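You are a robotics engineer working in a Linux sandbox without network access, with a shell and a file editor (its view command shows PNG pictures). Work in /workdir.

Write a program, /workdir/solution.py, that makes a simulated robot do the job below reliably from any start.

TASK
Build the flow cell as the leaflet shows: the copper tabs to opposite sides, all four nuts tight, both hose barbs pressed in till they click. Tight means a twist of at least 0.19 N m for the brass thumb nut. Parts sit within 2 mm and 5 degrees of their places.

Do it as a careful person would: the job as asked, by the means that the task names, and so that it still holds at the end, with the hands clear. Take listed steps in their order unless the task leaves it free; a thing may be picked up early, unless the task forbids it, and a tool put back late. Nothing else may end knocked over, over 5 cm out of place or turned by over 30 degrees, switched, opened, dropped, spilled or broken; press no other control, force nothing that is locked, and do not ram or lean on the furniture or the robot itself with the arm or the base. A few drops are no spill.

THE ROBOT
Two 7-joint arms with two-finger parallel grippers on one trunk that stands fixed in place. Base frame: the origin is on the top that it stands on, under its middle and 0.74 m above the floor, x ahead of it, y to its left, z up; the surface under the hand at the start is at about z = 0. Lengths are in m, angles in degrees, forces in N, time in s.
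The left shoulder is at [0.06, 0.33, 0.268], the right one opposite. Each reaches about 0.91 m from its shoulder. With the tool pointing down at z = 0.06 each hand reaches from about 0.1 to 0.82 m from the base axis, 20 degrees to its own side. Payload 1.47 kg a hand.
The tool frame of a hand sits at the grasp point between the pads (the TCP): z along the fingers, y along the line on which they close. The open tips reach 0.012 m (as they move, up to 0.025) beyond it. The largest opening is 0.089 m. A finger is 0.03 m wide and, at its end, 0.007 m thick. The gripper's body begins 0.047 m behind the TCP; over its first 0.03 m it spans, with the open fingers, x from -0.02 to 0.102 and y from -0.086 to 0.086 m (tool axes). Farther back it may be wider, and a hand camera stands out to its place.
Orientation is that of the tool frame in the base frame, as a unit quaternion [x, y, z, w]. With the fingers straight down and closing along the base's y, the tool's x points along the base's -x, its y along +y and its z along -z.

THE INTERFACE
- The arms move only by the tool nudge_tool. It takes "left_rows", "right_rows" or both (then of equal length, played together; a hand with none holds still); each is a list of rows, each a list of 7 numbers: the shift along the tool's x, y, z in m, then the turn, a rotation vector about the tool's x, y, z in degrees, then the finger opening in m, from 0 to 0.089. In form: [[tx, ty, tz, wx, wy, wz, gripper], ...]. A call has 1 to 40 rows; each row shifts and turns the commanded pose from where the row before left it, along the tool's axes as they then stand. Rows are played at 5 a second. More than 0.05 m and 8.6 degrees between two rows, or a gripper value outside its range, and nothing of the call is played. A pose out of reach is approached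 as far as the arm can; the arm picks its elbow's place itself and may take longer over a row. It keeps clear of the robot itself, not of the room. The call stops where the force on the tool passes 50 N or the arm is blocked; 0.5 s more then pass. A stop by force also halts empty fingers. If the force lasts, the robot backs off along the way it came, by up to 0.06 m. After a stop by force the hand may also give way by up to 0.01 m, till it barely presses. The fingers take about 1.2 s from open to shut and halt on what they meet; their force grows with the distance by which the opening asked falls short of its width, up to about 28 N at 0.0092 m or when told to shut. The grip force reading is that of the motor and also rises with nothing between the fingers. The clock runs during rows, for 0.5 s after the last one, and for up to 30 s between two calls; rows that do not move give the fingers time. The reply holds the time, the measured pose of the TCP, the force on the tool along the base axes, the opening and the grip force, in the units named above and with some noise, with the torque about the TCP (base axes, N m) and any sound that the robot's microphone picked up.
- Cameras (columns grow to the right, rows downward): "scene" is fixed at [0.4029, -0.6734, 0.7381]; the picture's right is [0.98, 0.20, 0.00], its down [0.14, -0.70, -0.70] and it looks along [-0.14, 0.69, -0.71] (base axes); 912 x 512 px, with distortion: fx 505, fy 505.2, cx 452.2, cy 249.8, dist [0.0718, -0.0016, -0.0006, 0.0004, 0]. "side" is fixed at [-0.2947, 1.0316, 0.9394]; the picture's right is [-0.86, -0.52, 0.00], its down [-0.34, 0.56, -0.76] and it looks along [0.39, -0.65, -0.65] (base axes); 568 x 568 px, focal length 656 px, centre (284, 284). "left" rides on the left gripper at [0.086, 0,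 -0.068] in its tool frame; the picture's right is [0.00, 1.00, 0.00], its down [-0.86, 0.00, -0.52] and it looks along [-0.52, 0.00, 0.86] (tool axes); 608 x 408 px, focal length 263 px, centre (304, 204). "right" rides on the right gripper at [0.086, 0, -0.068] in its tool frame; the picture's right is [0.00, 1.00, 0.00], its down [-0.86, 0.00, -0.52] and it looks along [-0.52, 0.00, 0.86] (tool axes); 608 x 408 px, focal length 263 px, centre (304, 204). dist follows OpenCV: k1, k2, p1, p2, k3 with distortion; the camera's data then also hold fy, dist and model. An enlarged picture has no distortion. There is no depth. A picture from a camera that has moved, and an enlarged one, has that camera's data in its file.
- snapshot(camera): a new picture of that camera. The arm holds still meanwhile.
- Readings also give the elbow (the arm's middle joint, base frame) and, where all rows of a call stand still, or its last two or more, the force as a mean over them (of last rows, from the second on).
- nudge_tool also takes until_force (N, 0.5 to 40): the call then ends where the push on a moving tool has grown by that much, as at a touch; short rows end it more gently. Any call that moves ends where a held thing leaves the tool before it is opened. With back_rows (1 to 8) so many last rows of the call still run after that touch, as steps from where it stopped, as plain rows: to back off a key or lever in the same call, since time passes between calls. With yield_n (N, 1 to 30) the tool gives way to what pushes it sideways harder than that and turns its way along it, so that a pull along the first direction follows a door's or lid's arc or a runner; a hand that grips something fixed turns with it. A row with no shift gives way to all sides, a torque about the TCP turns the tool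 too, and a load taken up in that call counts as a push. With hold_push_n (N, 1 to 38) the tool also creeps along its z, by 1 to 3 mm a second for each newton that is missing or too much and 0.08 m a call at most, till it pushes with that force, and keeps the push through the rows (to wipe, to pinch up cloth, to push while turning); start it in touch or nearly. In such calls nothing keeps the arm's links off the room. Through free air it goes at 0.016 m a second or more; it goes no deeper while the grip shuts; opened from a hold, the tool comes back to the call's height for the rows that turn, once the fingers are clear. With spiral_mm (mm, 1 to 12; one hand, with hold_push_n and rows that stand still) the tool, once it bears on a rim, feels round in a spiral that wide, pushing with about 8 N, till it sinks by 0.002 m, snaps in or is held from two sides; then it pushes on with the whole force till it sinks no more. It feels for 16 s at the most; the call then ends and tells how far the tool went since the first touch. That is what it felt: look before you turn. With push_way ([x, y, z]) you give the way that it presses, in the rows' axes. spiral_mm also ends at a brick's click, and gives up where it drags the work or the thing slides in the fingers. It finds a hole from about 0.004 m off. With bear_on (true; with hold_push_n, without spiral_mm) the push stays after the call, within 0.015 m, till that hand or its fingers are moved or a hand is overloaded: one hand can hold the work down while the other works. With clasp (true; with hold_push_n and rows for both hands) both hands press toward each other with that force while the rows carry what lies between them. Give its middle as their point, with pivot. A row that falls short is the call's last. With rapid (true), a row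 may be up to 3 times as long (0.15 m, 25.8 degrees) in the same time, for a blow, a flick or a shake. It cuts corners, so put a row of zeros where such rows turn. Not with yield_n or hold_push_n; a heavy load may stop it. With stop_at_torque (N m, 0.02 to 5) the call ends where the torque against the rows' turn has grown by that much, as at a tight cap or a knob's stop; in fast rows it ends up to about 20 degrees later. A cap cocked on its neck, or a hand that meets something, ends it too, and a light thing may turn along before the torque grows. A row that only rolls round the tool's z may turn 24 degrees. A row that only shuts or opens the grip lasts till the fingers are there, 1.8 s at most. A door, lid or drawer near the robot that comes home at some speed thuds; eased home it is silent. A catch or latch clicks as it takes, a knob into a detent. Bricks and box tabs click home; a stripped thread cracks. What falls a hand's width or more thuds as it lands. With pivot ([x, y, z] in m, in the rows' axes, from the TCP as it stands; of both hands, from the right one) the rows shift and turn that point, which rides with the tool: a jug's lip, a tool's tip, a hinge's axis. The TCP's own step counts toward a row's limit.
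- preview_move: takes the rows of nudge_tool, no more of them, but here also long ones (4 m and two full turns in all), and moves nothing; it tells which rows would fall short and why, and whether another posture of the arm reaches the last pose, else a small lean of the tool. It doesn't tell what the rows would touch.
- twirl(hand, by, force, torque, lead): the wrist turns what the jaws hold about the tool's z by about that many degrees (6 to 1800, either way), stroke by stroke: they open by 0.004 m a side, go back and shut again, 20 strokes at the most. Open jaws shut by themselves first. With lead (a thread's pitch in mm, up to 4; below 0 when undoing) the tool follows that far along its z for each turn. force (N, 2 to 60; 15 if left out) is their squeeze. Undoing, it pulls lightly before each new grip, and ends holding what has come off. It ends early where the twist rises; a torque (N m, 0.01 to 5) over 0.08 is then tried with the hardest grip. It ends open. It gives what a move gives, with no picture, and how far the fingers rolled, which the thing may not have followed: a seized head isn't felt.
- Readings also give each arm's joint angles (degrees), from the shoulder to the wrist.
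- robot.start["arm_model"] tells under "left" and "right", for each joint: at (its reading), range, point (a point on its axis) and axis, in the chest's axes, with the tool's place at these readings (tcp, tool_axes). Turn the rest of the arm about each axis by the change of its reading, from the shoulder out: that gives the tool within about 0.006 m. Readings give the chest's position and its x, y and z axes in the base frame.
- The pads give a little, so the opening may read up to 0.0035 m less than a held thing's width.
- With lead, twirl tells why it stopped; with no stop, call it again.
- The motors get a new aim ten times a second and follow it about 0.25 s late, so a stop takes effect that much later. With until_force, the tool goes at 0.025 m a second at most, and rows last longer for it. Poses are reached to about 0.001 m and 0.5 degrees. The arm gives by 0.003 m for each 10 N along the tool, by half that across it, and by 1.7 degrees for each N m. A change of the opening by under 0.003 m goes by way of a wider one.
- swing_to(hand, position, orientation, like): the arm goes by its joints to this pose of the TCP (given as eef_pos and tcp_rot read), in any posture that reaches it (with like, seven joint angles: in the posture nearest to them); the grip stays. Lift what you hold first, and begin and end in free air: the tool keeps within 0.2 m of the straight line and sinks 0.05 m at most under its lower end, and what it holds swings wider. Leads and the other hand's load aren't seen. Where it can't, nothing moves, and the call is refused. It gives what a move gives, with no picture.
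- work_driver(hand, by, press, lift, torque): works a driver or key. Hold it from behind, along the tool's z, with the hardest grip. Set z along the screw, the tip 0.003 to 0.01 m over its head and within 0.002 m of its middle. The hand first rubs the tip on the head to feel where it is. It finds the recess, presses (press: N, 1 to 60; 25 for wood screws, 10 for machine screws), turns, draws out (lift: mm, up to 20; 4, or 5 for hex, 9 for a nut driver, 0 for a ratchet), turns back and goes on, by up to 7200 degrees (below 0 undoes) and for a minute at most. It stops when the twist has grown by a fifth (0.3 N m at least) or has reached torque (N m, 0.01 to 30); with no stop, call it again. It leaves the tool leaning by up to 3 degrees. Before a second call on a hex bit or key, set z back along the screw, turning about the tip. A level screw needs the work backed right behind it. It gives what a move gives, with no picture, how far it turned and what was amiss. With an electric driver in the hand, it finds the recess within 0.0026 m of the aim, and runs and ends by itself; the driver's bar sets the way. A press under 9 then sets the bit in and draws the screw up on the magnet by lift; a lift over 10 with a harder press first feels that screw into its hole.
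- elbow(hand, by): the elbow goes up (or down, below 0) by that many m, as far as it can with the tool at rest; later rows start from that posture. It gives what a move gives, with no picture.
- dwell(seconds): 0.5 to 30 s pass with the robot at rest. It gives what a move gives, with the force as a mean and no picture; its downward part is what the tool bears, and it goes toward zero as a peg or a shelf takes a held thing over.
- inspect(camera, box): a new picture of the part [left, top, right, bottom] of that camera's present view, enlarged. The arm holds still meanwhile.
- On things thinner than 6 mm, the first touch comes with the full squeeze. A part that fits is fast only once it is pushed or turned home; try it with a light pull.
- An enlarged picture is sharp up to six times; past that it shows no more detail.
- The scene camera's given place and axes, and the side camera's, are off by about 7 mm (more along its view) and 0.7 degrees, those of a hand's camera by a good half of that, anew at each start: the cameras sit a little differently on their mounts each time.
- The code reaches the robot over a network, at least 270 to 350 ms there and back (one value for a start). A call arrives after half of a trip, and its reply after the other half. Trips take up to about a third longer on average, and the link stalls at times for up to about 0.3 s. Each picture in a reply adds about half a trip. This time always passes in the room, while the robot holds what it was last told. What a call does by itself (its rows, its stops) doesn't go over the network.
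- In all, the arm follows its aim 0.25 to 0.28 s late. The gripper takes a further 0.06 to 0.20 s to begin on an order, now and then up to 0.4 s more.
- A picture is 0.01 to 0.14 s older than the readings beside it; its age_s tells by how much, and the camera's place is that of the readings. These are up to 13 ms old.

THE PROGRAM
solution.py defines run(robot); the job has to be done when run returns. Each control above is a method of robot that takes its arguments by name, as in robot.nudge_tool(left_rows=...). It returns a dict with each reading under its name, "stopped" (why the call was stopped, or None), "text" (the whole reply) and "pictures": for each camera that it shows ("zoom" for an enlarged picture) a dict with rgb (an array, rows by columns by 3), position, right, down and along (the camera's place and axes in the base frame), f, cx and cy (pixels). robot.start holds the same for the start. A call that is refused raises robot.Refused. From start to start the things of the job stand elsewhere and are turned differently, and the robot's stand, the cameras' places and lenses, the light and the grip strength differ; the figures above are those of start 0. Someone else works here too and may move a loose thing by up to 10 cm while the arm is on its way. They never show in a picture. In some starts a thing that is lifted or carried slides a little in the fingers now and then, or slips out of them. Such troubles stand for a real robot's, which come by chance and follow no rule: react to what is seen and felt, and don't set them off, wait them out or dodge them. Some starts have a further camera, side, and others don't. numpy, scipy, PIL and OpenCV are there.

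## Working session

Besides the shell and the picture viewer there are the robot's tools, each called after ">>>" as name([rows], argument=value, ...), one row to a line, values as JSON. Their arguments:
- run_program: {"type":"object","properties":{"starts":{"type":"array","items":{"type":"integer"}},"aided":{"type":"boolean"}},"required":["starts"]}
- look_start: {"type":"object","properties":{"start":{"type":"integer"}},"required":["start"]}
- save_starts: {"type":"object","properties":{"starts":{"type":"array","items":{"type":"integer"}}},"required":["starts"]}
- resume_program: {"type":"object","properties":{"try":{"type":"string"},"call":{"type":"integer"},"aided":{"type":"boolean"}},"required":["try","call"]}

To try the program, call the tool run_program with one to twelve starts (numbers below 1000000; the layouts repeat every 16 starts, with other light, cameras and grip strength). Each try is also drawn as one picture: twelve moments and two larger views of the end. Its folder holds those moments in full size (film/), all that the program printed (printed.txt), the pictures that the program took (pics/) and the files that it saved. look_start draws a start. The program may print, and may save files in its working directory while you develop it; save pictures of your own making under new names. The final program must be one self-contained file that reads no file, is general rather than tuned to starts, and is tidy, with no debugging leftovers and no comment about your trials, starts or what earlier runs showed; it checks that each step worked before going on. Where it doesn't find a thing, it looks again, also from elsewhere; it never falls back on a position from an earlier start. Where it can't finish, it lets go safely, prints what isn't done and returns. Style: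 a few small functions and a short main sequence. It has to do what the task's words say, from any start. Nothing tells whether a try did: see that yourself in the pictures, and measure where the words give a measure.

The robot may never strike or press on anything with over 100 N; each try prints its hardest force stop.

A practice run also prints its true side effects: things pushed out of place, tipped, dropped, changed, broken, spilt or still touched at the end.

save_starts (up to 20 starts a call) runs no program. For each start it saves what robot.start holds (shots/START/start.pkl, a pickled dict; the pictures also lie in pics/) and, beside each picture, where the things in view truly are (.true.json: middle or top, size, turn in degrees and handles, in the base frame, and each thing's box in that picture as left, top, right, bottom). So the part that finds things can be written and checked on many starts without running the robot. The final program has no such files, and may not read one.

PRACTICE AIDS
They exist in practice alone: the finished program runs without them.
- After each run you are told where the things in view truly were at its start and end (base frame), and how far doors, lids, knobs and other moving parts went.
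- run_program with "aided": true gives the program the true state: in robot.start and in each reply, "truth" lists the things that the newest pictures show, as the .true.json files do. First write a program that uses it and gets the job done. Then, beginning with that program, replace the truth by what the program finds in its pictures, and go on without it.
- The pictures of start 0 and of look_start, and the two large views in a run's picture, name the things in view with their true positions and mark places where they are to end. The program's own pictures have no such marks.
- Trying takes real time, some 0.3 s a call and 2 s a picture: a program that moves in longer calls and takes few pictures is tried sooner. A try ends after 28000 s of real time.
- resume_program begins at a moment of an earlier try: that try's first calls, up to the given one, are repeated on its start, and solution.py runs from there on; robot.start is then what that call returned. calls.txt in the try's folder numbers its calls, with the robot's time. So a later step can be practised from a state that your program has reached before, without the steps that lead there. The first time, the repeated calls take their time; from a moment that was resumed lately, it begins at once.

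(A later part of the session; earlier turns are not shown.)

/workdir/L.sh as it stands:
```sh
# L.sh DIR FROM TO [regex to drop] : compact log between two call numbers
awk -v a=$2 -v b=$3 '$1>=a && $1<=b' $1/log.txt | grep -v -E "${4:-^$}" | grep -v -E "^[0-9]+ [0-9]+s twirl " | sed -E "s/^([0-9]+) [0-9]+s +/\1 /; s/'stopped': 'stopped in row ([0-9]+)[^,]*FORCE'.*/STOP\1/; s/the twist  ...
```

```bash
cd /workdir && cat src/d_arm.py; grep -E "twirl.*stopped" runs/030_start{49,50,62}/log.txt | grep -v "twist at the wrist" | cut -c1-520; grep -l "wrist_torque" *.py
```

```text
# ---------------------------------------------------------------- arms

UPPER_ARM, FOREARM, WRIST = np.array([(.0525, 0, .293), (.3425, 0, .0775), (.076, 0, -.247)])
OPEN = .089


def down(yaw, lean=0):
    """The tool pointing down, its camera looking toward yaw, leaning about the line on which it closes."""
    return rot('z', yaw) @ np.diag([-1., 1, -1]) @ rot('y', lean)


def wrap(degrees):
    return (degrees + 180) % 360 - 180


def tip(width):
    """How far the finger tips reach beyond the TCP."""
    return np.sqrt(.055 ** 2 - (width / 2 - .009) ** 2) - .03


def fingers(width):
    """The fingers as prisms in the tool frame."""
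    half, end = 500 * width, 1000 * tip(width)
    parts = ((3.5, 3.5, end - 10, end), (5.5, 5.5, end - 26, end - 10), (12, 14, -47, end - 26))
    return mm(*[(0, side * (half + y), 15, b, 0, low, high) for side in (1, -1) for y, b, low, high in parts])


def gripper(width):
    """The fingers, the gripper's body, the camera and the wrist."""
    return np.r_[fingers(width), mm((0, 0, 20, 86, 0, -80, -47), (85, 0, 17, 47, 0, -100, -50),
                                    (30, 0, 68, 45, 20, -140, -72), disc(45, -290, -140))]


def inverse_kinematics(pose):
    """The postures of a right arm with its shoulder at the origin that reach a pose, and their elbows."""
    roll = np.tile(np.arange(-174, 175, 3.), 2)
    side = np.repeat([1, -1], len(roll) // 2)
    hand = pose.R @ np.diag([1., -1, -1]) @ rot('z', roll)
    wrist, axis = pose.p - hand @ WRIST, hand[:, :, 1]
    a, b = np.linalg.norm(UPPER_ARM), np.linalg.norm(FOREARM)
    with np.errstate(invalid='ignore'):
        bend = np.arccos((np.sum(wrist ** 2, 1) - a * a - b * b) / (2 * a * b))
        bend = 90 + np.degrees(bend - np.arctan2(*UPPER_ARM[::-2]) + np.arctan2(*FOREARM[::-2]))
        span = rot('y', 90 - bend) @ UPPER_ARM + FOREARM
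        flat = wrist - axis * np.sum(wrist * axis, 1)[:, None]
        cosine = span[:, :1] / np.linalg.norm(flat, axis=1)[:, None]
        along = unit(flat) * cosine + np.cross(axis, unit(flat)) * side[:, None] * np.sqrt(1 - cosine ** 2)
        up = (wrist - along * span[:, :1]) / span[:, 2:]
        fore = np.stack([along, np.cross(up, along), up], -1)
        upper, M = fore @ rot('y', 90 - bend), fore.transpose(0, 2, 1) @ hand
        angles = np.degrees([np.arctan2(upper[:, 1, 2], upper[:, 0, 2]), np.arccos(np.clip(upper[:, 2, 2], -1, 1)),
                             np.arctan2(upper[:, 2, 1], -upper[:, 2, 0]), np.radians(bend),
                             np.arctan2(M[:, 2, 1], M[:, 1, 1]), np.arctan2(M[:, 0, 2], M[:, 0, 0]) + np.pi / 2,
                             np.radians(roll)]).T
        angles = np.r_[angles, angles * [1, -1, 1, 1, 1, 1, 1] + [180, 0, 180, 0, 0, 0, 0]]
        return wrap(angles), np.tile(upper @ UPPER_ARM, (2, 1))


class Hand:
    """One arm with its gripper and its camera."""

    def __init__(self, robot, name):
        self.robot, self.name, self.lens = robot, name, Lens()
        model, self.picture = robot.start['arm_model'][name], robot.start['pictures'][name]
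        self.shoulder = np.add(robot.start['chest position'], model['point'][0])
        self.limits = np.array(model['range']).T
        self.side = 1 if name == 'left' else -1
        self.read(robot.start)
        self.aim, self.trail, self.grip, self.clicked = self.pose, [self.pose], min(self.width, OPEN), False
        self.mount = self.pose.inverse() @ View(self.picture, self.lens).told

    def read(self, reply):
        own = {key.split('_', 1)[1]: value for key, value in reply.items() if key.startswith(self.name + '_')}
        self.pose = Pose(own['eef_pos'], Rotation.from_quat(own['tcp_rot']).as_matrix())
        self.joints, self.elbow = np.array(own['joint angles']), np.array(own['elbow'])
        self.width, self.force = own['gripper_width'], np.array(own['ft_force'])

    def call(self, control, aim=None, **arguments):
        """Uses a control that moves the arm, and keeps track of the pose that the arm was told."""
        try:
            reply = getattr(self.robot, control)(**arguments)
        except self.robot.Refused as refusal:
            raise Refusal(f'{control} was refused: {refusal}')
        self.read(reply)
        self.clicked = 'snap' in str(reply.get('heard'))
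        if aim is None or reply['stopped']:
            aim = self.pose
        error = np.r_[self.pose.p - aim.p, turn_of(self.pose.R @ aim.R.T)]
        short = 'out of reach' in reply['text'] and np.linalg.norm(error * np.repeat((1, .1), 3)) > .006
        self.aim = self.pose if short else aim.nudged(.35 * error)
        if 'left the tool' in str(reply['stopped']):
            raise Trouble('it slipped out of the fingers')
        if short:
            raise Refusal(f'the {self.name} hand fell short')
        return reply

    def postures(self, pose):
        """The postures that reach a pose, the easiest first, and how awkward they are."""
        angles, elbows = inverse_kinematics(pose + -self.shoulder)
        angles[:, ::2] *= -self.side
        with np.errstate(invalid='ignore'):
            margins = np.minimum(angles - self.limits[0], self.limits[1] - angles)
            fine = (margins.min(1) > 3) & (np.abs(angles[:, 3] - 98) < 56) & (elbows[:, 2] > -.02)
        angles, margins, elbows = angles[fine], margins[fine], elbows[fine]
        cost = np.sum(np.maximum(1 - margins / 25, 0) ** 2, 1) * 3 + (.3 - elbows[:, 2]) * 3
        cost += np.abs(angles[:, 4]) / 90 + np.abs(angles[:, 2]) / 200 + (np.maximum(70 - angles[:, 3], 0) / 20) ** 2
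        return angles[np.argsort(cost)], np.sort(cost)

    def strain(self, *poses):
        """How awkward the hardest of some poses is."""
        return max(min(self.postures(pose)[1], default=np.inf) for pose in poses)

    def rows(self, path, step, turn=8.5):
        """The rows that lead along a path, each with the pose that it ends in."""
        rows, at = [], self.aim
        for goal in path:
            shift, angle = goal.p - at.p, turn_of(at.R.T @ goal.R)
            count = int(max(np.linalg.norm(shift) / step, np.degrees(np.linalg.norm(angle)) / turn) + 1)
            for _ in range(count):
                row = [*(shift @ at.R / count).tolist(), *np.degrees(angle / count).tolist(), self.grip]
                at = Pose(at.p + shift / count, at.R @ turned(angle / count))
                rows.append((row, at))
        return rows

    def hindrance(self, *path):
        """What keeps the arm from getting along a path from where it stands, if anything."""
        text = self.robot.preview_move(**{self.name + '_rows': [row for row, _ in self.rows(path, 1, 170)]})['text']
        note('preview', text[:400]) if 'every row is in reach' not in text else None  #D
        return None if 'every row is in reach' in text else text

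    def move(self, *path, step=.045, **options):
        """Goes straight from pose to pose; tells why it stopped, if it did."""
        rows = self.rows([*path, path[-1]], step)
        for first in range(0, len(rows), 40):
            batch, poses = zip(*rows[first:first + 40])
            reply = self.call('nudge_tool', poses[-1], **{self.name + '_rows': list(batch)}, **options)
            if reply['stopped']:
                return reply['stopped']

    def shift(self, *path, step=.045):
        """A move through free air, which nothing should stop."""
        stopped = self.move(*path, step=step)
        if stopped:
            raise Trouble(f'the {self.name} hand was {stopped}')

    def rub(self, centre, radius, twist=0):
        """Goes to and fro through centre in ever shorter strokes, each in another direction."""
        sizes = np.linspace(1, .3, 14)
        self.shift(centre, *[Pose(centre.p + rot('z', 164 * i) @ X * radius * size, rot('z', (-1) ** i * twist * size) @ centre.R)
                             for i, size in enumerate(sizes)], centre, step=.0022)

        self.grip = float(np.clip(opening, 0, OPEN))
        self.call('nudge_tool', self.aim, **{self.name + '_rows': [[0] * 6 + [self.grip]] * 2})

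    def squeeze(self, width):
        """Grips something about so wide, with the full force but no further; tells if there is something."""
        self.set_grip(width - .011)
        if self.holding and self.grip > max(self.width - .0065, .003):
            self.set_grip(self.width - .01)
        return self.holding

    @property
    def holding(self):
        return self.width > self.grip + .001

    def swing(self, pose, posture):
        """Changes the arm's posture on the way to a pose, in stages so that the tool strays little."""
        joints, route = self.joints, self.route(pose)
        stages = int(np.abs(posture - joints).max() / 70) + 1
        for stage in range(1, stages + 1):
            goal = route[(len(route) - 1) * stage // stages]
            goal += max(pose.p[2] - goal.p[2], 0) * Z
            like = joints + (posture - joints) * stage / stages
            if self.call('swing_to', goal, hand=self.name, position=goal.p.tolist(), like=like.tolist(),
                         orientation=Rotation.from_matrix(goal.R).as_quat().tolist())['stopped']:
                raise Trouble(f'the {self.name} arm met something')

    def bearing(self, pose):
        return np.degrees(np.arctan2(*(pose.p - self.shoulder)[1::-1]))

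    def route(self, goal):
        """A way to goal: round the arm's column, the wrist turning the way that it has room."""
        start = self.aim
        sweep = self.bearing(goal) - self.bearing(start)
        spin = wrap(goal.yaw - start.yaw) + np.array([0, 360, -360])
        spin = spin[np.argmin(np.abs(self.joints[6] + self.side * (spin - sweep)))]
        lean = turn_of(start.R.T @ rot('z', -spin) @ goal.R)
        least = min(.27, apart(start, Pose(self.shoulder)), apart(goal, Pose(self.shoulder)))
        path = []
        for s in np.linspace(0, 1, 2 + int(max(apart(start, goal) / .04, np.hypot(spin, np.degrees(np.linalg.norm(lean))) / 8))):
            p = start.p * (1 - s) + goal.p * s
            out = (p - self.shoulder) * [1, 1, 0]
            p += unit(out) * max(least - np.linalg.norm(out), 0)
            path.append(Pose(p, rot('z', spin * s) @ start.R @ turned(lean * s)))
        return path

    def tucked(self, pose):
        """A pose set upright and drawn up and in toward the arm's column, where the arm has room to swing."""
        out = (pose.p - self.shoulder) * [1, 1, 0]
        return Pose(self.shoulder + unit(out) * np.clip(np.linalg.norm(out), .23, .34) + .06 * Z, down(pose.yaw + 180))

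    def facing(self, target, yaw, slant, reach):
        """The tool pose whose camera sees target toward yaw, slant degrees from straight down."""
        R = down(yaw, np.degrees(np.arccos(self.mount.R[2, 2])) - slant)
        return Pose(target - R @ self.mount.out(reach * Z), R)

    def look(self, points=None):
        """Takes a picture, enlarged round some points if they are given."""
        if points is None:
            picture = self.robot.snapshot(camera=self.name)['pictures'][self.name]
        else:
            frame = View(self.picture, self.lens)
            frame.told = self.pose @ self.mount
            uv, size = frame.project(points), np.array(frame.rgb.shape[1::-1])
            half = size / 2 * np.clip(np.max((np.ptp(uv, axis=0) + 30) / size), 1 / 5, 1)
            middle = np.clip((uv.min(0) + uv.max(0)) / 2, half, size - half)
            box = np.r_[middle - half, middle + half].tolist()
            picture = self.robot.inspect(camera=self.name, box=box)['pictures']['zoom']
        return View(picture, self.lens, [(self.pose, fingers(self.width))])
runs/030_start49/log.txt:854 2330s     l twirl 0 {'by': 1500, 'lead': 1, 'force': 15, 'torque': 0.26} (343.0 332.0 114.6 y174.3 t0.3) F [ 0.1 -0.6  0.4] w38.6/0 J  {'stopped': 'it turns too hard, or the strokes slip, at about 0.22 N m', 'fingers rolled': 70.0, 'strokes': 3} 
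runs/030_start50/log.txt:828 2262s     l twirl 0 {'by': 1500, 'lead': 1, 'force': 15, 'torque': 0.26} (343.0 332.0 114.8 y-7.6 t0.3) F [ 0.5 -0.4  0.9] w38.4/0 J  {'stopped': 'it turns too hard, or the strokes slip, at about 0.23 N m', 'fingers rolled': 70.0, 'strokes': 3} 
runs/030_start62/log.txt:744 2060s     l twirl 0 {'by': 1500, 'lead': 1, 'force': 15, 'torque': 0.26} (343.1 432.1 114.6 y9.9 t0.2) F [ 0.1  0.8 -0.1] w39.2/0 J  {'stopped': 'it turns too hard, or the strokes slip, at about 0.23 N m', 'fingers rolled': 112.0, 'strokes': 3} 
runs/030_start62/log.txt:756 2113s     r twirl 0 {'by': 1500, 'lead': 1, 'force': 15, 'torque': 0.26} (276.7 327.3 113.6 y-75.8 t0.1) F [0.3 0.7 0.6] w39.1/0 J  {'stopped': 'it turns too hard, or the strokes slip, at about 0.23 N m', 'fingers rolled': 80.0, 'strokes': 3} 
exp1.py
```

```bash
cd /workdir && nproc && uptime && for s in 49 51 57 59; do awk 'NR==1{a=$4} $1==1111||$1==700||$1==900{print $1,$3,($4-a)/60} END{print "end",$1,$3,($4-a)/60}' runs/030_start$s/clock.txt | tr '\n' ';'; echo; done; ls -d runs/023* runs/022* runs/024*; for s in 023_start0 023_start9; do [ -f runs/$s/clock.txt ] && awk 'NR==1{a=$4} END{print "end",$1,$3,($4-a)/60}' runs/$s/clock.txt; done; grep -n -B3 -A25 "wrist_torque" exp1.py | head -80; cat nt.py; cat build.py
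```

```text
2
 12:15:43 up 7 min,  0 users,  load average: 0.20, 0.37, 0.18
700 1358.90 33.4455;900 2519.50 72.8962;end 968 2645.70 75.4758;
700 1378.00 37.9932;end 878 2314.40 67.1733;
700 1322.80 33.3205;900 1677.50 42.107;1111 2704.70 79.8592;end 1334 4859.70 177.884;
700 1904.00 55.2157;end 798 2132.50 61.118;
runs/022_start0
runs/022_start11
runs/022_start3
runs/022_start5
runs/023_start0
runs/023_start15
runs/023_start2
runs/023_start4
runs/023_start9
runs/024_start0
runs/024_start2
83-    _S['n']=380;b.busy=R;b.base.pose=Pose([.3095,.0798,0],rot('z',90));R.lens.error=Pose([.0037,-.0029,-.0049],turned(np.radians([.42,-.39,.27])))
84-    b.loose=N[1:];b.built=[Thing('end plate',b.base.pose+.063*Z)]+[Thing('washer',b.base.pose@Pose([x/1e3,y/1e3,.075])) for x,y in STUDS]
85-    def tw(h,**k):
86:        r=h.call('twirl',hand=h.name,**k);note([l for l in r['text'].split('\n') if not l.startswith(('left_','right_','chest'))],r[h.name+'_wrist_torque']);return r
87-    h=R
88-    h.grip=.04;h.move(h.aim+.03*Z)
89-    t=N[1];seat=Pose([-.0524,-.0332,.083])
90-    h,held=put(b,*(lambda h,held:(h,t,held))(*pick(b,t,b.base.pose@seat)),seat,.094)
91-    st=feel(h,h.aim+-.008*Z,.001,6);note('nut at',h.pose@held,st)
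92-    for k in range(4):
93-        r=tw(h,by=1800,lead=1,force=15,torque=.25)
94-        if r['stopped']: break
95-    r=tw(h,by=200,lead=1,force=15,torque=.25)
96-    h.grip=.04;h.move(h.aim+.06*Z);v=h.look(b.base.cloud())
97-    note(fit('base',b.base.pose,[v],FLAT,(.006,.005,.004,.003)+FINE,covers=b.fixtures()))
98-    print('done')
99-  except Trouble as e: print('trouble',e)
def tighten(bench): note('tighten skipped')
import sys,glob,re
parts=[open(f).read().rstrip('\n')+'\n' for f in sorted(glob.glob('/workdir/src/[a-z]_*.py'))]
s='\n\n'.join(parts)
if sys.argv[1:]==['final']:
    s=''.join(l for l in s.splitlines(True) if not l.rstrip().endswith('#D'))
else:
    s+='\n\n'+open('/workdir/dbg.py').read()
    for f in sys.argv[1:]: s+='\n'+open(f).read()
compile(s,'solution.py','exec')
open('/workdir/solution.py','w').write(s)
```

```bash
cd /workdir && cat src/e_bench.py; sed -n 268,290p src/f_steps.py
```

```text
# ---------------------------------------------------------------- what is known of the bench

GRIPS = {'collector': (.052, -.002), 'graphite': (.052, .004), 'gasket': (.052, -.002),
         'membrane': (.052, -.0015), 'insulator': (.052, -.001), 'end plate': (.034, .0135),
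         'washer': (.016, .001), 'nut': (.0256, .0075), 'barb': (.014, .011)}
LYING_BARB = Pose((-.0178, 0, .0347), down(0, -25)), Pose((-.0203, 0, .0317), down(180, 83))
LEANS = 50, 30
PLAY, NUT_UP, NUT_DOWN = .01, .0886, .0825
WHOLE_BENCH = level((.36, .05), (.42, 1), CELL)
Grip = namedtuple('Grip', 'cost pose width final')


class Thing:
    """A part, with the low things round it that the fingers should avoid, and what was tried on it so far."""

    def __init__(self, kind, pose):
        self.kind, self.pose, self.snags = kind, pose, np.zeros((0, 3))
        self.failures, self.drags, self.holders, self.dropped = [], [], [], False

    @property
    def middle(self):
        return self.pose.out(middle(self.kind))

    @property
    def cloud(self):
        return self.pose.out(cloud(self.kind))

    def coincides(self, pose):
        return apart(self.pose, pose) < (.015 if self.kind in ROUND else .04)

    def gap(self, points):
        """How far points are from it, seen from above."""
        return np.linalg.norm(self.cloud[:, :2] - points[..., None, :2], axis=-1).min(-1)


def grasp(kind, spin, lean=0, slide=0):
    """The tool's pose in the frame of a part that it holds."""
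    width, height = GRIPS[kind]
    R = down(spin, lean)
    pad = np.array([-.01 * np.sign(np.round(R[2, 0], 3)), 0, tip(width)])
    return Pose(rot('z', spin) @ [slide, 0, height + .005 * abs(R[2, 0])] - R @ pad, R)


def plain_grips(kind):
    """The grips across a part's width or its tab; with the final ones it may be put in at once."""
    width, spins, grips = GRIPS[kind][0], range(0, 360, 15 if kind in ROUND else 180), []
    slides = (0, .009, -.009) if kind in ROUND else (0,) if kind == 'end plate' else np.linspace(-.048, .048, 9)
    for lean, spin, slide in product((0, 15, -15, 30, -30, 45, -45), spins, slides):
        if not (lean and slide and kind in ROUND):
            final = abs(slide) < .03 and (abs(lean) < 30 or kind not in ('washer', 'nut'))
            grips.append(Grip(abs(lean) / 10 + abs(slide) * (200 if kind in ROUND else 60), grasp(kind, spin, lean, slide), width, final))
    if kind == 'collector':
        grips += [Grip(2, grasp(kind, spin) + (.061, 0, tip(.02) - tip(width)), .02, False) for spin in spins]
    return grips + [Grip(1, pose, width, True) for pose in LYING_BARB if kind == 'barb']


def residue(R):
    """How many degrees a part stays tilted when it is laid down; the tool may lean further with its camera up."""
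    return max(np.degrees(np.arccos(np.clip(-R[2, 2], -1, 1))) - LEANS[int(R[2, 0] < .1)], 0)


def odd_grips(thing):
    """Grips on what stands up of a part that lies askew, just to get it out and to right it."""
    points, size, below, grips = skin(thing.kind)[0], SOLIDS[thing.kind][0, 2], -thing.pose.R[2], []
    slides, depths = ((0, .0105, -.0105), (size + .002, size - .002)) if thing.kind in ROUND else ((0, .018, -.018, .036, -.036), (.012, .007))
    acrosses = rot('z', np.arange(0, 360, 30)) @ Y if thing.kind in ROUND and below[2] > .9 else (Y, -Y, Z, -Z)
    for across, lean, slide, depth in product(acrosses, (0, 22, -22, 45, -45, 60, -60), slides, depths):
        if abs(below @ across) < .8:
            sideways = unit(np.cross(across, below))
            R = np.c_[sideways, across, np.cross(sideways, across)] @ rot('y', lean)
            band = (points @ R)[np.abs(points @ R[:, 0] - slide) < .012]
            end = band[:, 2].min(initial=1) + depth
            between = band[band[:, 2] < end, 1]
            if len(between) > 2:
                width = np.ptp(between) + .0006
                pose = Pose(middle(thing.kind) + R @ [slide, between.min() + np.ptp(between) / 2, end - tip(width)], R)
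                if R[2, 2] < .8 and width < OPEN - PLAY and (thing.pose @ pose).out(corners(fingers(width)))[:, 2].min() > 0:
                    cost = (residue(R) / 32) ** 2 + abs(lean) / 60 + 30 * abs(slide) + 200 * (depths[0] - depth)
                    grips.append(Grip(3.5 + cost + abs(across[2]) * (thing.kind in ROUND), pose, width, False))
    return grips


def backed(pose, by):
    return pose @ Pose(-by * Z)


def clearance(pose, prisms, points):
    """How far some prisms that ride on the tool stay from points."""
    near = points[np.linalg.norm((points - pose.p)[:, :2], axis=1) < .26]
    return distance(prisms, pose.into(near)).min(initial=.15)


def by_cost(items):
    return sorted(items, key=lambda item: item[0])


class Bench:
    """The hands, the things round them, and the ways between these."""

    def __init__(self, robot):
        self.hands, self.able, self.busy = [Hand(robot, 'left'), Hand(robot, 'right')], [], None
        self.base, self.built, self.loose, self.absent, self.wanted = None, [], [], [], []
        self.tall = self.vacant = np.zeros((0, 3))
        self.load, self.grip, self.held, self.surveys, self.wall = None, None, None, 0, np.inf

    def things(self, but=None):
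        return [thing for thing in (self.base, *self.built, *self.loose) if thing and thing is not but]

    def obstacles(self, but=None):
        return np.concatenate([self.tall, *[thing.cloud for thing in self.things(but)]])

    def covers(self, near=None):
        """What stands on the base and may hide things; for a part, the base and its neighbours too."""
        things = self.built + ([self.base, *self.loose] if near else [])
        return [(thing.pose, SOLIDS[thing.kind]) for thing in things
                if not near or thing is not near and apart(thing.pose, near.pose) < .15]

    def move_base(self, pose):
        before, pose = self.base.pose.inverse(), Pose(pose.p * [1, 1, 0], rot('z', pose.yaw))
        for thing in self.built:
            thing.pose = pose @ before @ thing.pose
        self.base.pose = pose

    def plausible(self, kind, pose, but=None):
        """If a thing may lie somewhere: not in a place that something else is known to take."""
        for thing in self.things(but):
            if thing in self.loose and thing.kind == kind and thing.coincides(pose):
                return False
            if thing.kind == 'base':
                in_the_way = pose.p[2] < .012
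            else:
                alike = thing in self.loose or thing.kind in ROUND and (thing.kind == 'nut') == (kind == 'nut')
                in_the_way = kind in ROUND and alike and thing.middle[2] > pose.p[2] - .007
            if in_the_way and thing.gap(pose.p) < .007:
                return False
        feet = [Pose(), *(Pose(hand.shoulder) for hand in self.hands)]
        in_front = pose.p[0] > .02 and min(apart(pose, foot) for foot in feet) > .08
        return in_front and np.linalg.norm(self.tall[:, :2] - pose.p[:2], axis=1).min(initial=1) > .005

    def park(self, hand):
        bearing = 65 * hand.side
        self.travel(hand, Pose(hand.shoulder + rot('z', bearing) @ [.43, 0, .08], down(bearing + 180)), alone=False)

    def way(self, hand, goal):
        """A route to goal that keeps off the wall and goes over what stands on the bench; a load is carried low."""
        points, body, route = self.obstacles(self.load), gripper(hand.width), hand.route(goal)
        if self.load:
            load = self.held.out(corners(SOLIDS[self.load.kind]))
            body = np.r_[body, mm(disc(1000 * np.hypot(*load.T[:2]).max() + 10, -47, 1000 * load[:, 2].max()))]
        for i, pose in enumerate(route[1:-1], 1):
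            pose += (min(0, self.wall - .02 - pose.out(corners(body))[:, 0].max()), 0, .055 - pose.out(load)[:, 2].min() if self.load else 0)
            while pose.p[2] < .36 and clearance(pose, body, points) < .015:
                pose += .01 * Z
            route[i] = pose
        heights = np.pad([pose.p[2] for pose in route], 1)
        return [Pose([*pose.p[:2], heights[i:i + 3].max()], pose.R) for i, pose in enumerate(route)] + [goal]

    def rise(self, hand):
        """Draws a hand up to where its arm has room to swing, if need be back the way it came; tells if it got there."""
        for path in self.way(hand, hand.tucked(hand.aim)), hand.trail[::-1]:
            with suppress(Refusal):
                hand.shift(*path)
            if hand.pose.p[2] > .13:
                return True

    def travel(self, hand, goal, *then, alone=True):
        """Takes a hand through free air to goal, in a posture from which it can go on to further poses."""
        if alone and self.busy is not hand:
            self.park(self.hands[hand is self.hands[0]])
            self.busy = hand
        if hand.elbow[2] < .42:
            hand.call('elbow', hand.aim, hand=hand.name, by=.2)
        postures = hand.postures((goal, *then)[-1])[0]
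        others = [posture for posture in postures if np.abs(posture - postures[0]).max() > 90]
        twisted = not self.load and any(abs(hand.joints[i]) > 100 > abs(posture[i]) for posture in postures[:1] for i in (2, 4))
        for posture in [None][twisted:] + list(postures[:1]) + others[:1]:
            if posture is not None and self.rise(hand):
                with suppress(Refusal):
                    hand.swing(hand.tucked(goal), posture)
            route = self.way(hand, goal)
            hindrance = hand.hindrance(route[0], *route[-2:0:-4][::-1], goal, *then)
            if not hindrance:
                hand.trail = route
                return hand.shift(*route)
            if 'no clear posture' in hindrance:
                break
        raise Refusal(f'the {hand.name} hand finds no way')

    def free(self, hand, pose, width, points, gap):
        """If the gripper has room at a pose."""
        shape = gripper(width)
        posts = [(arm.shoulder, .068 if arm is hand else .14) for arm in self.hands] + [(.268 * Z, .05)]
        body = pose.out(corners(shape[6:]))
        return (all(clearance(pose, shape, top + np.arange(-.26, .08, .02)[:, None] * Z) > room for top, room in posts)
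                and body[:, 2].min() > .015 and body[:, 0].max() < self.wall - .01 and clearance(pose, shape, points) > gap)

    def viewpoint(self, hand, target, slant, reach, taken=(), aside=0):
        """A handy tool pose for a look at target, if it can be from another side than those taken."""
        points, found = self.obstacles(), []
        screens = points[(points[:, 2] > target[2] + .025) & (np.linalg.norm(points - target, axis=1) < reach)]
        for yaw in range(0, 360, 20):
            pose = hand.facing(target + rot('z', yaw) @ Y * aside, yaw, slant, reach)
            cost = hand.strain(pose)
            if cost < 3 and all(apart(pose, other) > .02 for other in taken) and self.free(hand, pose, OPEN, points, .02):
                off_line = np.linalg.norm(np.cross(screens - target, unit((pose @ hand.mount).p - target)), axis=1)
                cost += 2 * (off_line.min(initial=1) < .02) + abs(wrap(pose.yaw - hand.pose.yaw)) / 200
                found.append((cost - min([70] + [abs(wrap(pose.yaw - other.yaw)) for other in taken]) / 15, pose))
        if not found:
            raise Refusal(f'the {hand.name} hand has no place to look from')
        return by_cost(found)[0][1]

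    def effort(self, hand, tool, width, points):
        """How awkward it is to let go of a load with the tool at a pose."""
        strain = hand.strain(tool, tool + .07 * Z)
        if strain > 4 or not self.free(hand, tool + .002 * Z, width + .006, points, .001):
            return np.inf
        return strain + 100 * max(.006 - clearance(tool, gripper(width + .006), points), 0)

    def delivery(self, hand, thing, held, target):
        """Of the poses that a held part may be given at target, the handiest, with its cost."""
        points = self.obstacles(thing)
        points = points[points[:, 2] > target.p[2] + .004]
        spins = range(0, 360, 20 if thing.kind in ROUND else 360 if thing.kind == 'collector' else 180)
        poses = [target @ Pose(R=rot('z', spin)) for spin in spins]
        return by_cost([(self.effort(hand, pose @ held.inverse(), GRIPS[thing.kind][0], points), pose) for pose in poses])[0]

    def plan(self, thing, target):
        """The best way to take a thing up: a hand and a grip."""
        points, deliveries, best = self.obstacles(thing), {}, (30, None, None)
        grips = plain_grips(thing.kind) + (odd_grips(thing) if thing.pose.R[2, 2] < .996 else [])
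        for grip, hand in product(by_cost(grips), self.able):
            tool, width = thing.pose @ grip.pose, grip.width + PLAY
            cost = grip.cost + (tool.tilt / 40) ** 2 + .4 * (hand is not self.busy) + .4 * thing.holders.count(hand)
            cost += sum(.4 + 5 * np.exp(-8 * np.sum(turn_of(R.T @ tool.R) ** 2)) for other, R in thing.failures if other is hand)
            if cost > best[0] or tool.R[2, 2] > -.4 or tool.out(corners(fingers(width)))[:, 2].min() < -.0035:
                continue
            cost += min(np.clip(1 - distance(fingers(width), tool.into(thing.snags)) / .003, 0, 1).sum() / 4, 12)
            cost += hand.strain(tool, backed(tool, .07)) if cost < best[0] else 0
            if cost > best[0] or not self.free(hand, tool, width, points, -.002):
                continue
            key = hand, (round(grip.pose.R[2, 0], 2), grip.cost) if thing.kind in ROUND else id(grip)
            if target and grip.final and key not in deliveries:
                deliveries[key] = self.delivery(hand, thing, grip.pose.inverse(), target)[0]
            gap = clearance(tool, gripper(width), points)
            cost += 150 * max(.008 - gap, 0) + 4 * (gap < 0) + (min(deliveries.get(key, 0), 7) if grip.final else 4)
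            best = by_cost([best, (cost, hand, grip)])[0]
        return best[1:]
    on_base = bench.base.gap(thing.middle) < .004
    hand, grip = approach(bench, thing, target) if on_base or len(thing.failures) < 3 else (None, None)
    if not hand:
        if thing.kind in ROUND or not on_base:
            drag(bench, thing)
        raise Trouble('no hand gets at it where it lies')
    tool, view = thing.pose @ grip.pose, hand.look(thing.cloud)
    pose, share = fit(thing.kind, thing.pose, [view], FREE / 30, covers=bench.covers(thing))
    note('hover', pose, share)  #D
    sketch('hover' + thing.kind, view, [(thing.kind, pose)], bench.covers(thing))  #D
    if grip.final and (share < .4 or apart(pose, thing.pose) > .003):
        thing.failures.pop()
        raise Trouble('it has moved')
    if thing.pose.tilt < 20:
        hand.shift(backed(tool, .024))
    stacked = grip.final and bench.built and on_base and thing.pose.p[2] < bench.built[-1].cloud[:, 2].max() + .003
    early = lower(hand, backed(tool, max(.0003 - GRIPS[thing.kind][1], 0) if stacked else 0))
    note('early', early * 1e3)  #D
    if early > .0025:
        tips = product(np.linspace(-.014, .014, 12), np.array([1, -1]) * (grip.width / 2 + .008), [tip(grip.width) - .003])
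        thing.snags = np.r_[thing.snags, hand.pose.out(list(tips))]
    if early > (.0055 if thing.kind == 'graphite' else .0035):
        raise Trouble('the fingers meet something beside it')
```

```bash
cd /workdir && W=190 sh L.sh runs/030_start56 878 922 'inspect|snapshot|preview|mark' | sed -E 's/J \[[-0-9 ]*\]//'; echo; W=190 sh L.sh runs/030_start62 828 868 'inspect|snapshot|preview|mark' | sed -E 's/J \[[-0-9 ]*\]//'
```

```text
878 cell barb (14.8 0.1 113.2 y119.7 t1.1) 0.685 world (309.9 494.4 113.2 y-150.6 t1.1) moved 2.109
879 l nudge 3 {uf6} (328.5 508.3 130.3 y29.4 t24.8) F [-0.5 0.1 -0.1] w14.5/26 
880 cell barb (18.4 -1.9 96.1 y119.7 t0.6) 0.713 world (311.7 498.1 96.1 y-150.5 t0.6) moved 0.696
881 l nudge 2 (327.9 507.3 126.7 y29.4 t24.8) F [-0.3 -0.4 -0.6] w14.5/26 
882 l nudge 10 {uf8} (327.3 508.2 122.6 y29.4 t24.8) F [0. 0.3 1.6] w14.5/26  {STOP10
882 entry (18.3 -0.7 88.4 y119.7 t0.0)
883 l nudge 32 (327.9 509.1 122.2 y29.9 t25.1) F [ 0.3 -2.2 9.8] w14.5/26  
883 rubbed (18.9 -1.4 88.1 y120.3 t0.3)
884 l nudge 31 (326.1 507.4 121.5 y29.8 t25.2) F [-1.1 0.8 10.4] w14.5/26  
884 rubbed (17.2 0.5 87.4 y120.1 t0.4)
885 l nudge 2 {uf6} (325.8 507.2 127.3 y29.2 t24.8) F [-0.7 -0.3 -0.3] w14.5/26 
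886 cell barb (17.9 -2.6 93.1 y121.0 t7.4) 0.730 world (312.3 497.4 93.1 y-149.2 t7.4) moved 3.170
887 l nudge 2 (327.1 507.4 122.5 y29.5 t31.9) F [-0.3 0.2 -0.5] w14.5/26 
888 l nudge 9 {uf8} (327.0 507.4 115.4 y29.5 t31.9) F [ 0.2 -1.2 0.1] w14.5/26  
888 entry (17.4 0.5 83.4 y120.0 t0.1)
889 l nudge 10 {uf8} (327.9 507.6 114.5 y29.5 t31.9) F [ 0.4 -1.2 0.8] w14.5/26  {STOP5
890 l nudge 11 {uf14} (327.9 508.0 114.3 y29.3 t31.7) F [ 1.2 -2.2 2.1] w14.5/26  {STOP8
891 l nudge 14 {uf22} (328.2 508.0 114.2 y29.9 t31.7) F [ 0.9 -0.9 3.1] w14.3/26  {STOP11
892 l nudge 17 {uf30} (329.6 508.5 113.1 y29.2 t31.8) F [-0.3 -2.2 3.8] w14.3/27  {STOP15
892 seated (19.0 -2.7 81.1 y119.9 t0.4) False
893 l nudge 2 (329.5 508.5 113.1 y29.2 t31.7) F [-0.2 -0.2 0.2] w20.7/0 
894 l nudge 4 (336.4 511.5 123.2 y29.2 t31.7) F [-0.1 -0.6 -0.5] w21.2/0 
895 l nudge 2 (335.9 510.7 163.7 y29.2 t31.7) F [ 0.2 0.5 -0.4] w21.2/0 
895 TROUBLE putting in the barb it has not clicked
897 l nudge 6 (373.3 530.9 198.4 y40.1 t11.0) F [-0.3 0.1 0.6] w88.5/0  
900 l nudge 14 (372.7 425.1 197.6 y-40.0 t10.9) F [ 0.1 0.2 -0.6] w88.5/0  
901 followed (309.0 478.9 -0.0 y89.8 t0.0) [[(309.0 478.9 -0.0 y89.8 t0.0) 0.450] [(310.1 480.0 -0.0 y89.8 t0.0) 0.785] [(310.1 480.0 -0.0 y89.8 t0.0) 0.787] [(310.1 480.0 -0.0 y89.8 t0.0) 0
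901 ==== barb (309.1 496.9 80.5 y-150.2 t0.0)
903 l nudge 5 (371.8 443.1 248.4 y-39.9 t10.9) F [ 0.6 -0.3 0.3] w88.5/0  
904 sighted barb [(316.6 491.9 91.0 y0.0 t0.0) (296.6 506.9 65.0 y0.0 t0.0) (279.1 521.9 39.0 y0.0 t0.0)]
907 l nudge 13 (381.4 544.9 259.5 y40.0 t10.9) F [-1.2 -0.1 -0.1] w88.5/0  
908 sighted barb [(306.6 496.9 78.0 y0.0 t0.0) (339.1 424.4 0.0 y0.0 t0.0) (351.6 441.9 26.0 y0.0 t0.0)]
909 measured [[(309.2 497.7 80.5 y-135.5 t0.0) 0.805 barb]]
909 plan left 1.500 (3.1 -0.8 39.0 y165.0 t15.0) 0.014 True (306.4 496.1 119.5 y29.5 t15.0)
911 l nudge 6 (323.8 506.1 191.6 y29.6 t14.9) F [-0.1 -0.3 0. ] w23.9/0  
912 hover (309.5 497.6 81.2 y-135.5 t0.3) 0.837
913 l nudge 3 (311.4 498.6 142.4 y29.6 t14.9) F [-0.4 0.1 -0.3] w23.9/0 
914 l nudge 6 {uf4} (306.8 497.4 124.2 y29.6 t14.9) F [ 0.6 0.7 -0.5] w23.9/0  
915 l nudge 6 {uf4} (306.9 496.2 119.5 y29.5 t15.3) F [0.2 1. 0.7] w23.9/0  
915 early 0.151
916 l nudge 2 (306.8 496.3 119.4 y29.5 t15.3) F [-0.7 -0.4 -0.5] w13.6/28 
917 l nudge 7 {uf8} (306.6 496.6 118.1 y29.5 t15.3) F [ 0.3 -0.4 -0.1] w13.6/28  {STOP6
917 seated (17.8 1.3 79.2 y134.6 t0.3) True
918 l nudge 2 (306.5 496.6 118.1 y29.4 t15.1) F [1.2 0.3 0. ] w20.8/0 
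919 l nudge 4 (310.0 498.0 131.7 y29.4 t15.1) F [-0.2 -0.1 -0.2] w20.8/0 
920 l nudge 2 (309.6 497.4 171.9 y29.5 t14.9) F [-0.1 -1. 0. ] w20.8/0 
921 cell barb (18.0 -0.0 80.1 y134.7 t0.0) 0.721 world (309.9 497.6 80.1 y-135.6 t0.0) moved 0.364
921 excess -0.361
921 ==== barb (477.5 65.0 0.0 y0.0 t0.0)

828 cell barb (17.2 1.7 93.4 y119.8 t0.5) 0.722 world (308.6 397.5 93.4 y-150.5 t0.5) moved 0.585
829 l nudge 2 (326.0 407.8 125.8 y29.9 t25.0) F [-0.5 -0.2 1. ] w14.2/28 
830 l nudge 9 {uf8} (326.0 407.8 122.0 y29.9 t25.0) F [0.3 0.6 1.4] w14.2/28  {STOP8
830 entry (17.8 0.3 87.4 y120.3 t0.1)
831 l nudge 36 (326.7 408.1 121.6 y29.5 t25.1) F [-0.1 0.9 7.8] w14.2/28  
831 rubbed (18.3 -0.3 87.1 y119.8 t0.0)
832 l nudge 35 (326.2 408.1 120.9 y29.4 t25.2) F [-1.6 -1.7 8.8] w14.2/28  
832 rubbed (18.1 0.2 86.4 y119.9 t0.3)
833 l nudge 3 {uf6} (325.5 407.7 127.8 y29.5 t25.1) F [-0.9 -0.4 1.2] w14.2/28 
834 cell barb (19.1 -1.2 93.3 y119.8 t0.7) 0.768 world (311.2 399.6 93.3 y-150.5 t0.7) moved 2.349
835 l nudge 2 (324.2 407.1 125.0 y29.5 t25.1) F [-0.7 0.5 0.1] w14.2/28 
836 l nudge 9 {uf8} (324.4 406.5 117.9 y29.4 t25.1) F [-1. -1.6 -0.1] w14.2/28  
836 entry (17.8 -0.1 83.4 y119.8 t0.1)
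837 l nudge 10 {uf8} (324.9 406.5 114.2 y29.3 t25.1) F [-1.5 -0.1 0.9] w14.2/28  {STOP8
838 l nudge 8 {uf14} (325.8 406.8 113.8 y30.0 t24.9) F [-0.8 0. 1.8] w14.2/28  {STOP8
839 l nudge 11 {uf22} (326.3 407.2 113.5 y29.7 t25.0) F [-1.3 -0.5 3. ] w14.2/28  {STOP11
840 l nudge 14 {uf30} (326.7 407.5 113.3 y29.7 t25.3) F [-2.3 -1.6 3.1] w14.2/28  {STOP13
840 seated (18.8 -2.3 78.8 y120.1 t0.3) False
841 l nudge 2 (326.4 407.5 113.4 y29.7 t25.3) F [ 0.1 -0.2 0.4] w21.3/0 
842 l nudge 4 (331.4 410.2 125.4 y29.7 t24.8) F [-0.2 -0.3 -0.3] w21.3/0 
843 l nudge 2 (331.6 409.6 166.3 y29.7 t25.1) F [ 0.3 0.5 -0.3] w21.3/0 
843 TROUBLE putting in the barb it has not clicked
845 l nudge 6 (388.2 409.2 197.4 y20.0 t10.6) F [ 0.4 -0.1 0. ] w88.9/0  
848 l nudge 14 (352.0 309.1 197.8 y-59.9 t10.8) F [0.2 0.1 0.5] w88.9/0  
849 followed (310.0 380.3 -0.0 y89.7 t0.0) [[(310.0 380.3 -0.0 y89.7 t0.0) 0.450] [(310.0 380.8 0.0 y89.9 t0.0) 0.710] [(310.0 380.8 0.0 y89.9 t0.0) 0.710] [(310.0 380.8 0.0 y89.9 t0.0) 0.71
849 ==== barb (310.1 398.3 80.5 y-150.3 t0.0)
851 l nudge 5 (352.4 326.6 248.0 y-59.9 t10.8) F [-0.4 -0.1 -0.2] w88.9/0  
852 sighted barb [(307.6 403.3 78.0 y0.0 t0.0) (295.1 423.3 52.0 y0.0 t0.0) (285.1 443.3 26.0 y0.0 t0.0)]
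855 l nudge 13 (385.4 430.9 245.1 y19.9 t11.1) F [ 0.3 -0.2 0.8] w88.9/0  
856 sighted barb [(307.6 400.8 78.0 y0.0 t0.0) (337.6 325.8 0.0 y0.0 t0.0) (352.6 340.8 26.0 y0.0 t0.0)]
857 measured [[(310.5 398.7 80.3 y-164.4 t0.0) 0.744 barb]]
857 plan left 1 (-17.8 0.0 34.7 y180.0 t25.0) 0.014 True (327.7 403.5 115.0 y15.6 t25.0)
859 l nudge 5 (357.7 413.4 181.6 y15.4 t24.8) F [-1.2 0.8 0.1] w23.9/0  
860 hover (310.5 398.6 81.1 y-164.4 t0.1) 0.733
861 l nudge 3 (337.4 407.3 136.9 y15.4 t24.8) F [-0.3 0.9 1.1] w23.9/0 
862 l nudge 6 {uf4} (330.3 403.5 119.3 y15.5 t25.2) F [-0.8 0.3 -0.7] w23.9/0  
863 l nudge 7 {uf4} (328.2 403.0 115.7 y16.1 t24.9) F [-0.6 1.5 -0.4] w23.9/0  
863 early 0.817
864 l nudge 2 (328.2 403.0 115.7 y16.1 t24.9) F [ 0.3 0.1 -0.1] w13.9/26 
865 l nudge 6 {uf8} (327.9 403.2 114.6 y16.1 t24.9) F [-1.4 -1. -0.1] w13.9/26  {STOP4
865 seated (17.6 -0.4 79.1 y106.1 t0.2) True
866 l nudge 2 (328.2 403.0 115.5 y15.6 t25.0) F [ 0.2 -0.1 0.1] w21.0/0 
867 l nudge 4 (333.3 404.3 128.3 y15.6 t25.0) F [0. 0.9 0.5] w21.0/0 
868 l nudge 2 (333.2 404.4 167.8 y15.6 t25.0) F [0.4 1. 0.6] w21.0/0 
```

```bash
cd /workdir && W=190 sh L.sh runs/030_start51 826 874 'inspect|snapshot|preview|mark' | sed -E 's/J \[[-0-9 ]*\]//'
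```

```text
826 r nudge 2 (326.8 -147.3 126.8 y-29.7 t24.7) F [ 0.4 0.3 -0.1] w13.9/21 
827 r nudge 9 {uf8} (328.7 -147.2 123.0 y-29.7 t24.7) F [ 0.3 -0.5 0.3] w13.9/21  {STOP8
827 entry (-17.7 -0.9 87.9 y60.1 t0.0)
828 r nudge 31 (328.1 -147.2 122.8 y-29.7 t24.9) F [0.9 1.9 7.4] w13.9/21  
828 rubbed (-17.5 -0.3 87.7 y60.0 t0.3)
829 r nudge 30 (327.6 -146.9 122.8 y-29.7 t24.9) F [ 0.9 -1.5 9.8] w13.9/22  
829 rubbed (-17.2 0.2 87.7 y60.0 t0.2)
830 r nudge 2 {uf6} (325.0 -147.9 128.4 y-29.7 t24.8) F [0.4 0.3 0.9] w13.9/22 
831 cell barb (-18.6 2.2 93.3 y60.2 t0.3) 0.750 world (308.1 -138.5 93.3 y150.4 t0.3) moved 0.640
832 r nudge 2 (326.7 -147.8 126.1 y-29.7 t24.8) F [0.2 0.2 0.2] w13.9/22 
833 r nudge 9 {uf8} (327.4 -146.7 122.9 y-30.2 t24.9) F [-0.1 -0.1 1.7] w13.9/21  {STOP7
833 entry (-17.3 -0.3 87.8 y59.7 t0.0)
834 r nudge 36 (328.4 -147.4 122.8 y-29.6 t24.8) F [-1.1 -0.9 8.5] w13.9/22  
834 rubbed (-18.0 -1.3 87.7 y60.1 t0.3)
835 r nudge 35 (327.6 -147.3 122.3 y-29.6 t25.0) F [-0.6 1.6 12.2] w13.9/22  
835 rubbed (-17.9 -0.4 87.3 y60.1 t0.3)
836 r nudge 2 {uf6} (326.4 -147.3 126.5 y-29.7 t24.8) F [-0.5 0.2 -0.5] w13.9/22 
837 cell barb (-18.7 -0.9 91.4 y61.2 t2.5) 0.714 world (311.3 -138.0 91.4 y151.4 t2.5) moved 1.901
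838 r nudge 2 (324.4 -147.5 125.6 y-31.2 t24.5) F [-0.2 0. 0.4] w13.9/22 
839 r nudge 9 {uf8} (324.7 -146.8 118.3 y-31.0 t24.8) F [ 0.1 -0.5 0.6] w13.9/22  
839 entry (-17.9 0.6 83.2 y59.8 t0.1)
840 r nudge 10 {uf8} (325.3 -146.6 115.3 y-31.0 t24.8) F [0.4 0.7 1.5] w13.9/22  {STOP8
841 r nudge 9 {uf14} (325.3 -146.7 115.3 y-30.7 t24.8) F [-1.2 -0.7 0.5] w13.9/22  {STOP7
842 r nudge 12 {uf22} (325.5 -146.9 115.1 y-30.7 t24.7) F [0.5 2.3 2.3] w13.9/21  {STOP11
843 r nudge 15 {uf30} (325.7 -146.4 115.3 y-30.8 t24.9) F [0.4 0.2 3.9] w13.9/22  {STOP12
843 seated (-17.9 -0.8 80.2 y60.3 t0.5) False
844 r nudge 2 (325.9 -146.7 114.9 y-30.8 t25.0) F [0.5 0.3 0.2] w21.3/0 
845 r nudge 4 (329.9 -149.7 127.0 y-30.8 t25.0) F [-0.1 0.7 0.5] w21.3/0 
846 r nudge 2 (330.1 -149.7 166.9 y-30.8 t24.9) F [ 0.4 0. -0.2] w21.3/0 
846 TROUBLE putting in the barb it has not clicked
848 r nudge 6 (388.1 -146.5 194.9 y-20.2 t11.0) F [ 0.1 -0.6 -0.6] w88.2/0  
851 r nudge 16 (323.6 -38.9 198.4 y79.9 t10.9) F [-0.9 -0.7 -0.6] w88.2/0  
852 followed (309.8 -119.2 -0.0 y90.2 t0.0) [[(309.8 -119.2 -0.0 y90.2 t0.0) 0.450] [(309.8 -119.5 -0.0 y89.8 t0.0) 0.717] [(309.8 -119.5 -0.0 y89.8 t0.0) 0.713] [(310.9 -119.8 -0.0 y90.5 t0
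852 ==== barb (309.8 -137.2 80.5 y150.2 t0.0)
854 r nudge 22 (240.2 -718.5 348.8 y-64.8 t0.1) F [ 0.1 -0.2 -0.8] w88.2/0  
856 l nudge 26 (325.3 -54.8 246.2 y79.8 t10.6) F [ 0.3 -1. 0.1] w88.9/0  
857 sighted barb [(307.3 -114.7 65.0 y0.0 t0.0) (302.3 -134.7 39.0 y0.0 t0.0) (307.3 -154.7 65.0 y0.0 t0.0)]
860 l nudge 16 (384.2 -142.7 232.2 y-19.9 t10.6) F [ 0.4 -0.4 0.2] w88.9/0  
861 sighted barb [(309.8 -139.7 78.0 y0.0 t0.0) (307.3 -102.2 78.0 y0.0 t0.0) (252.3 -74.7 13.0 y0.0 t0.0)]
862 measured [[(310.7 -138.3 80.9 y-143.8 t0.0) 0.810 barb]]
862 plan left 0.000 (0.0 0.0 36.0 y-150.0 t0.0) 0.014 True (310.7 -138.3 116.8 y66.2 t0.0)
864 l nudge 14 (309.8 -137.6 191.5 y66.0 t0.1) F [ 0. -0.9 -0.2] w23.8/0  
865 hover (310.4 -137.9 81.3 y-143.8 t0.4) 0.839
866 l nudge 3 (310.4 -136.5 140.9 y66.0 t0.3) F [ 0.4 -0.1 0.9] w23.8/0 
867 l nudge 6 {uf4} (310.2 -138.2 120.8 y66.0 t0.3) F [0.7 0.7 0. ] w23.8/0  
868 l nudge 6 {uf4} (310.8 -138.7 117.2 y66.0 t0.3) F [ 0.1 -0.1 -0.6] w23.8/0  
868 early 0.384
869 l nudge 2 (310.4 -138.8 117.2 y66.0 t0.3) F [ 0.5 -0.5 0.4] w14.2/22 
870 l nudge 7 {uf8} (310.2 -138.6 116.2 y66.0 t0.3) F [0. 0. 0.1] w14.2/22  {STOP6
870 seated (-18.7 -0.6 79.9 y126.2 t0.3) True
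871 l nudge 2 (310.8 -138.4 115.8 y66.0 t0.3) F [ 0. -0.1 -0.6] w21.2/0 
872 l nudge 4 (310.7 -138.9 130.4 y66.0 t0.3) F [0.1 0.3 0.6] w21.2/0 
873 l nudge 2 (310.6 -139.0 170.8 y66.0 t0.3) F [-0.4 0.1 0.6] w21.2/0 
874 cell barb (-18.0 -0.0 80.7 y126.3 t0.0) 0.709 world (310.5 -137.1 80.7 y-143.3 t0.0) moved 0.243
874 excess 0.242
```

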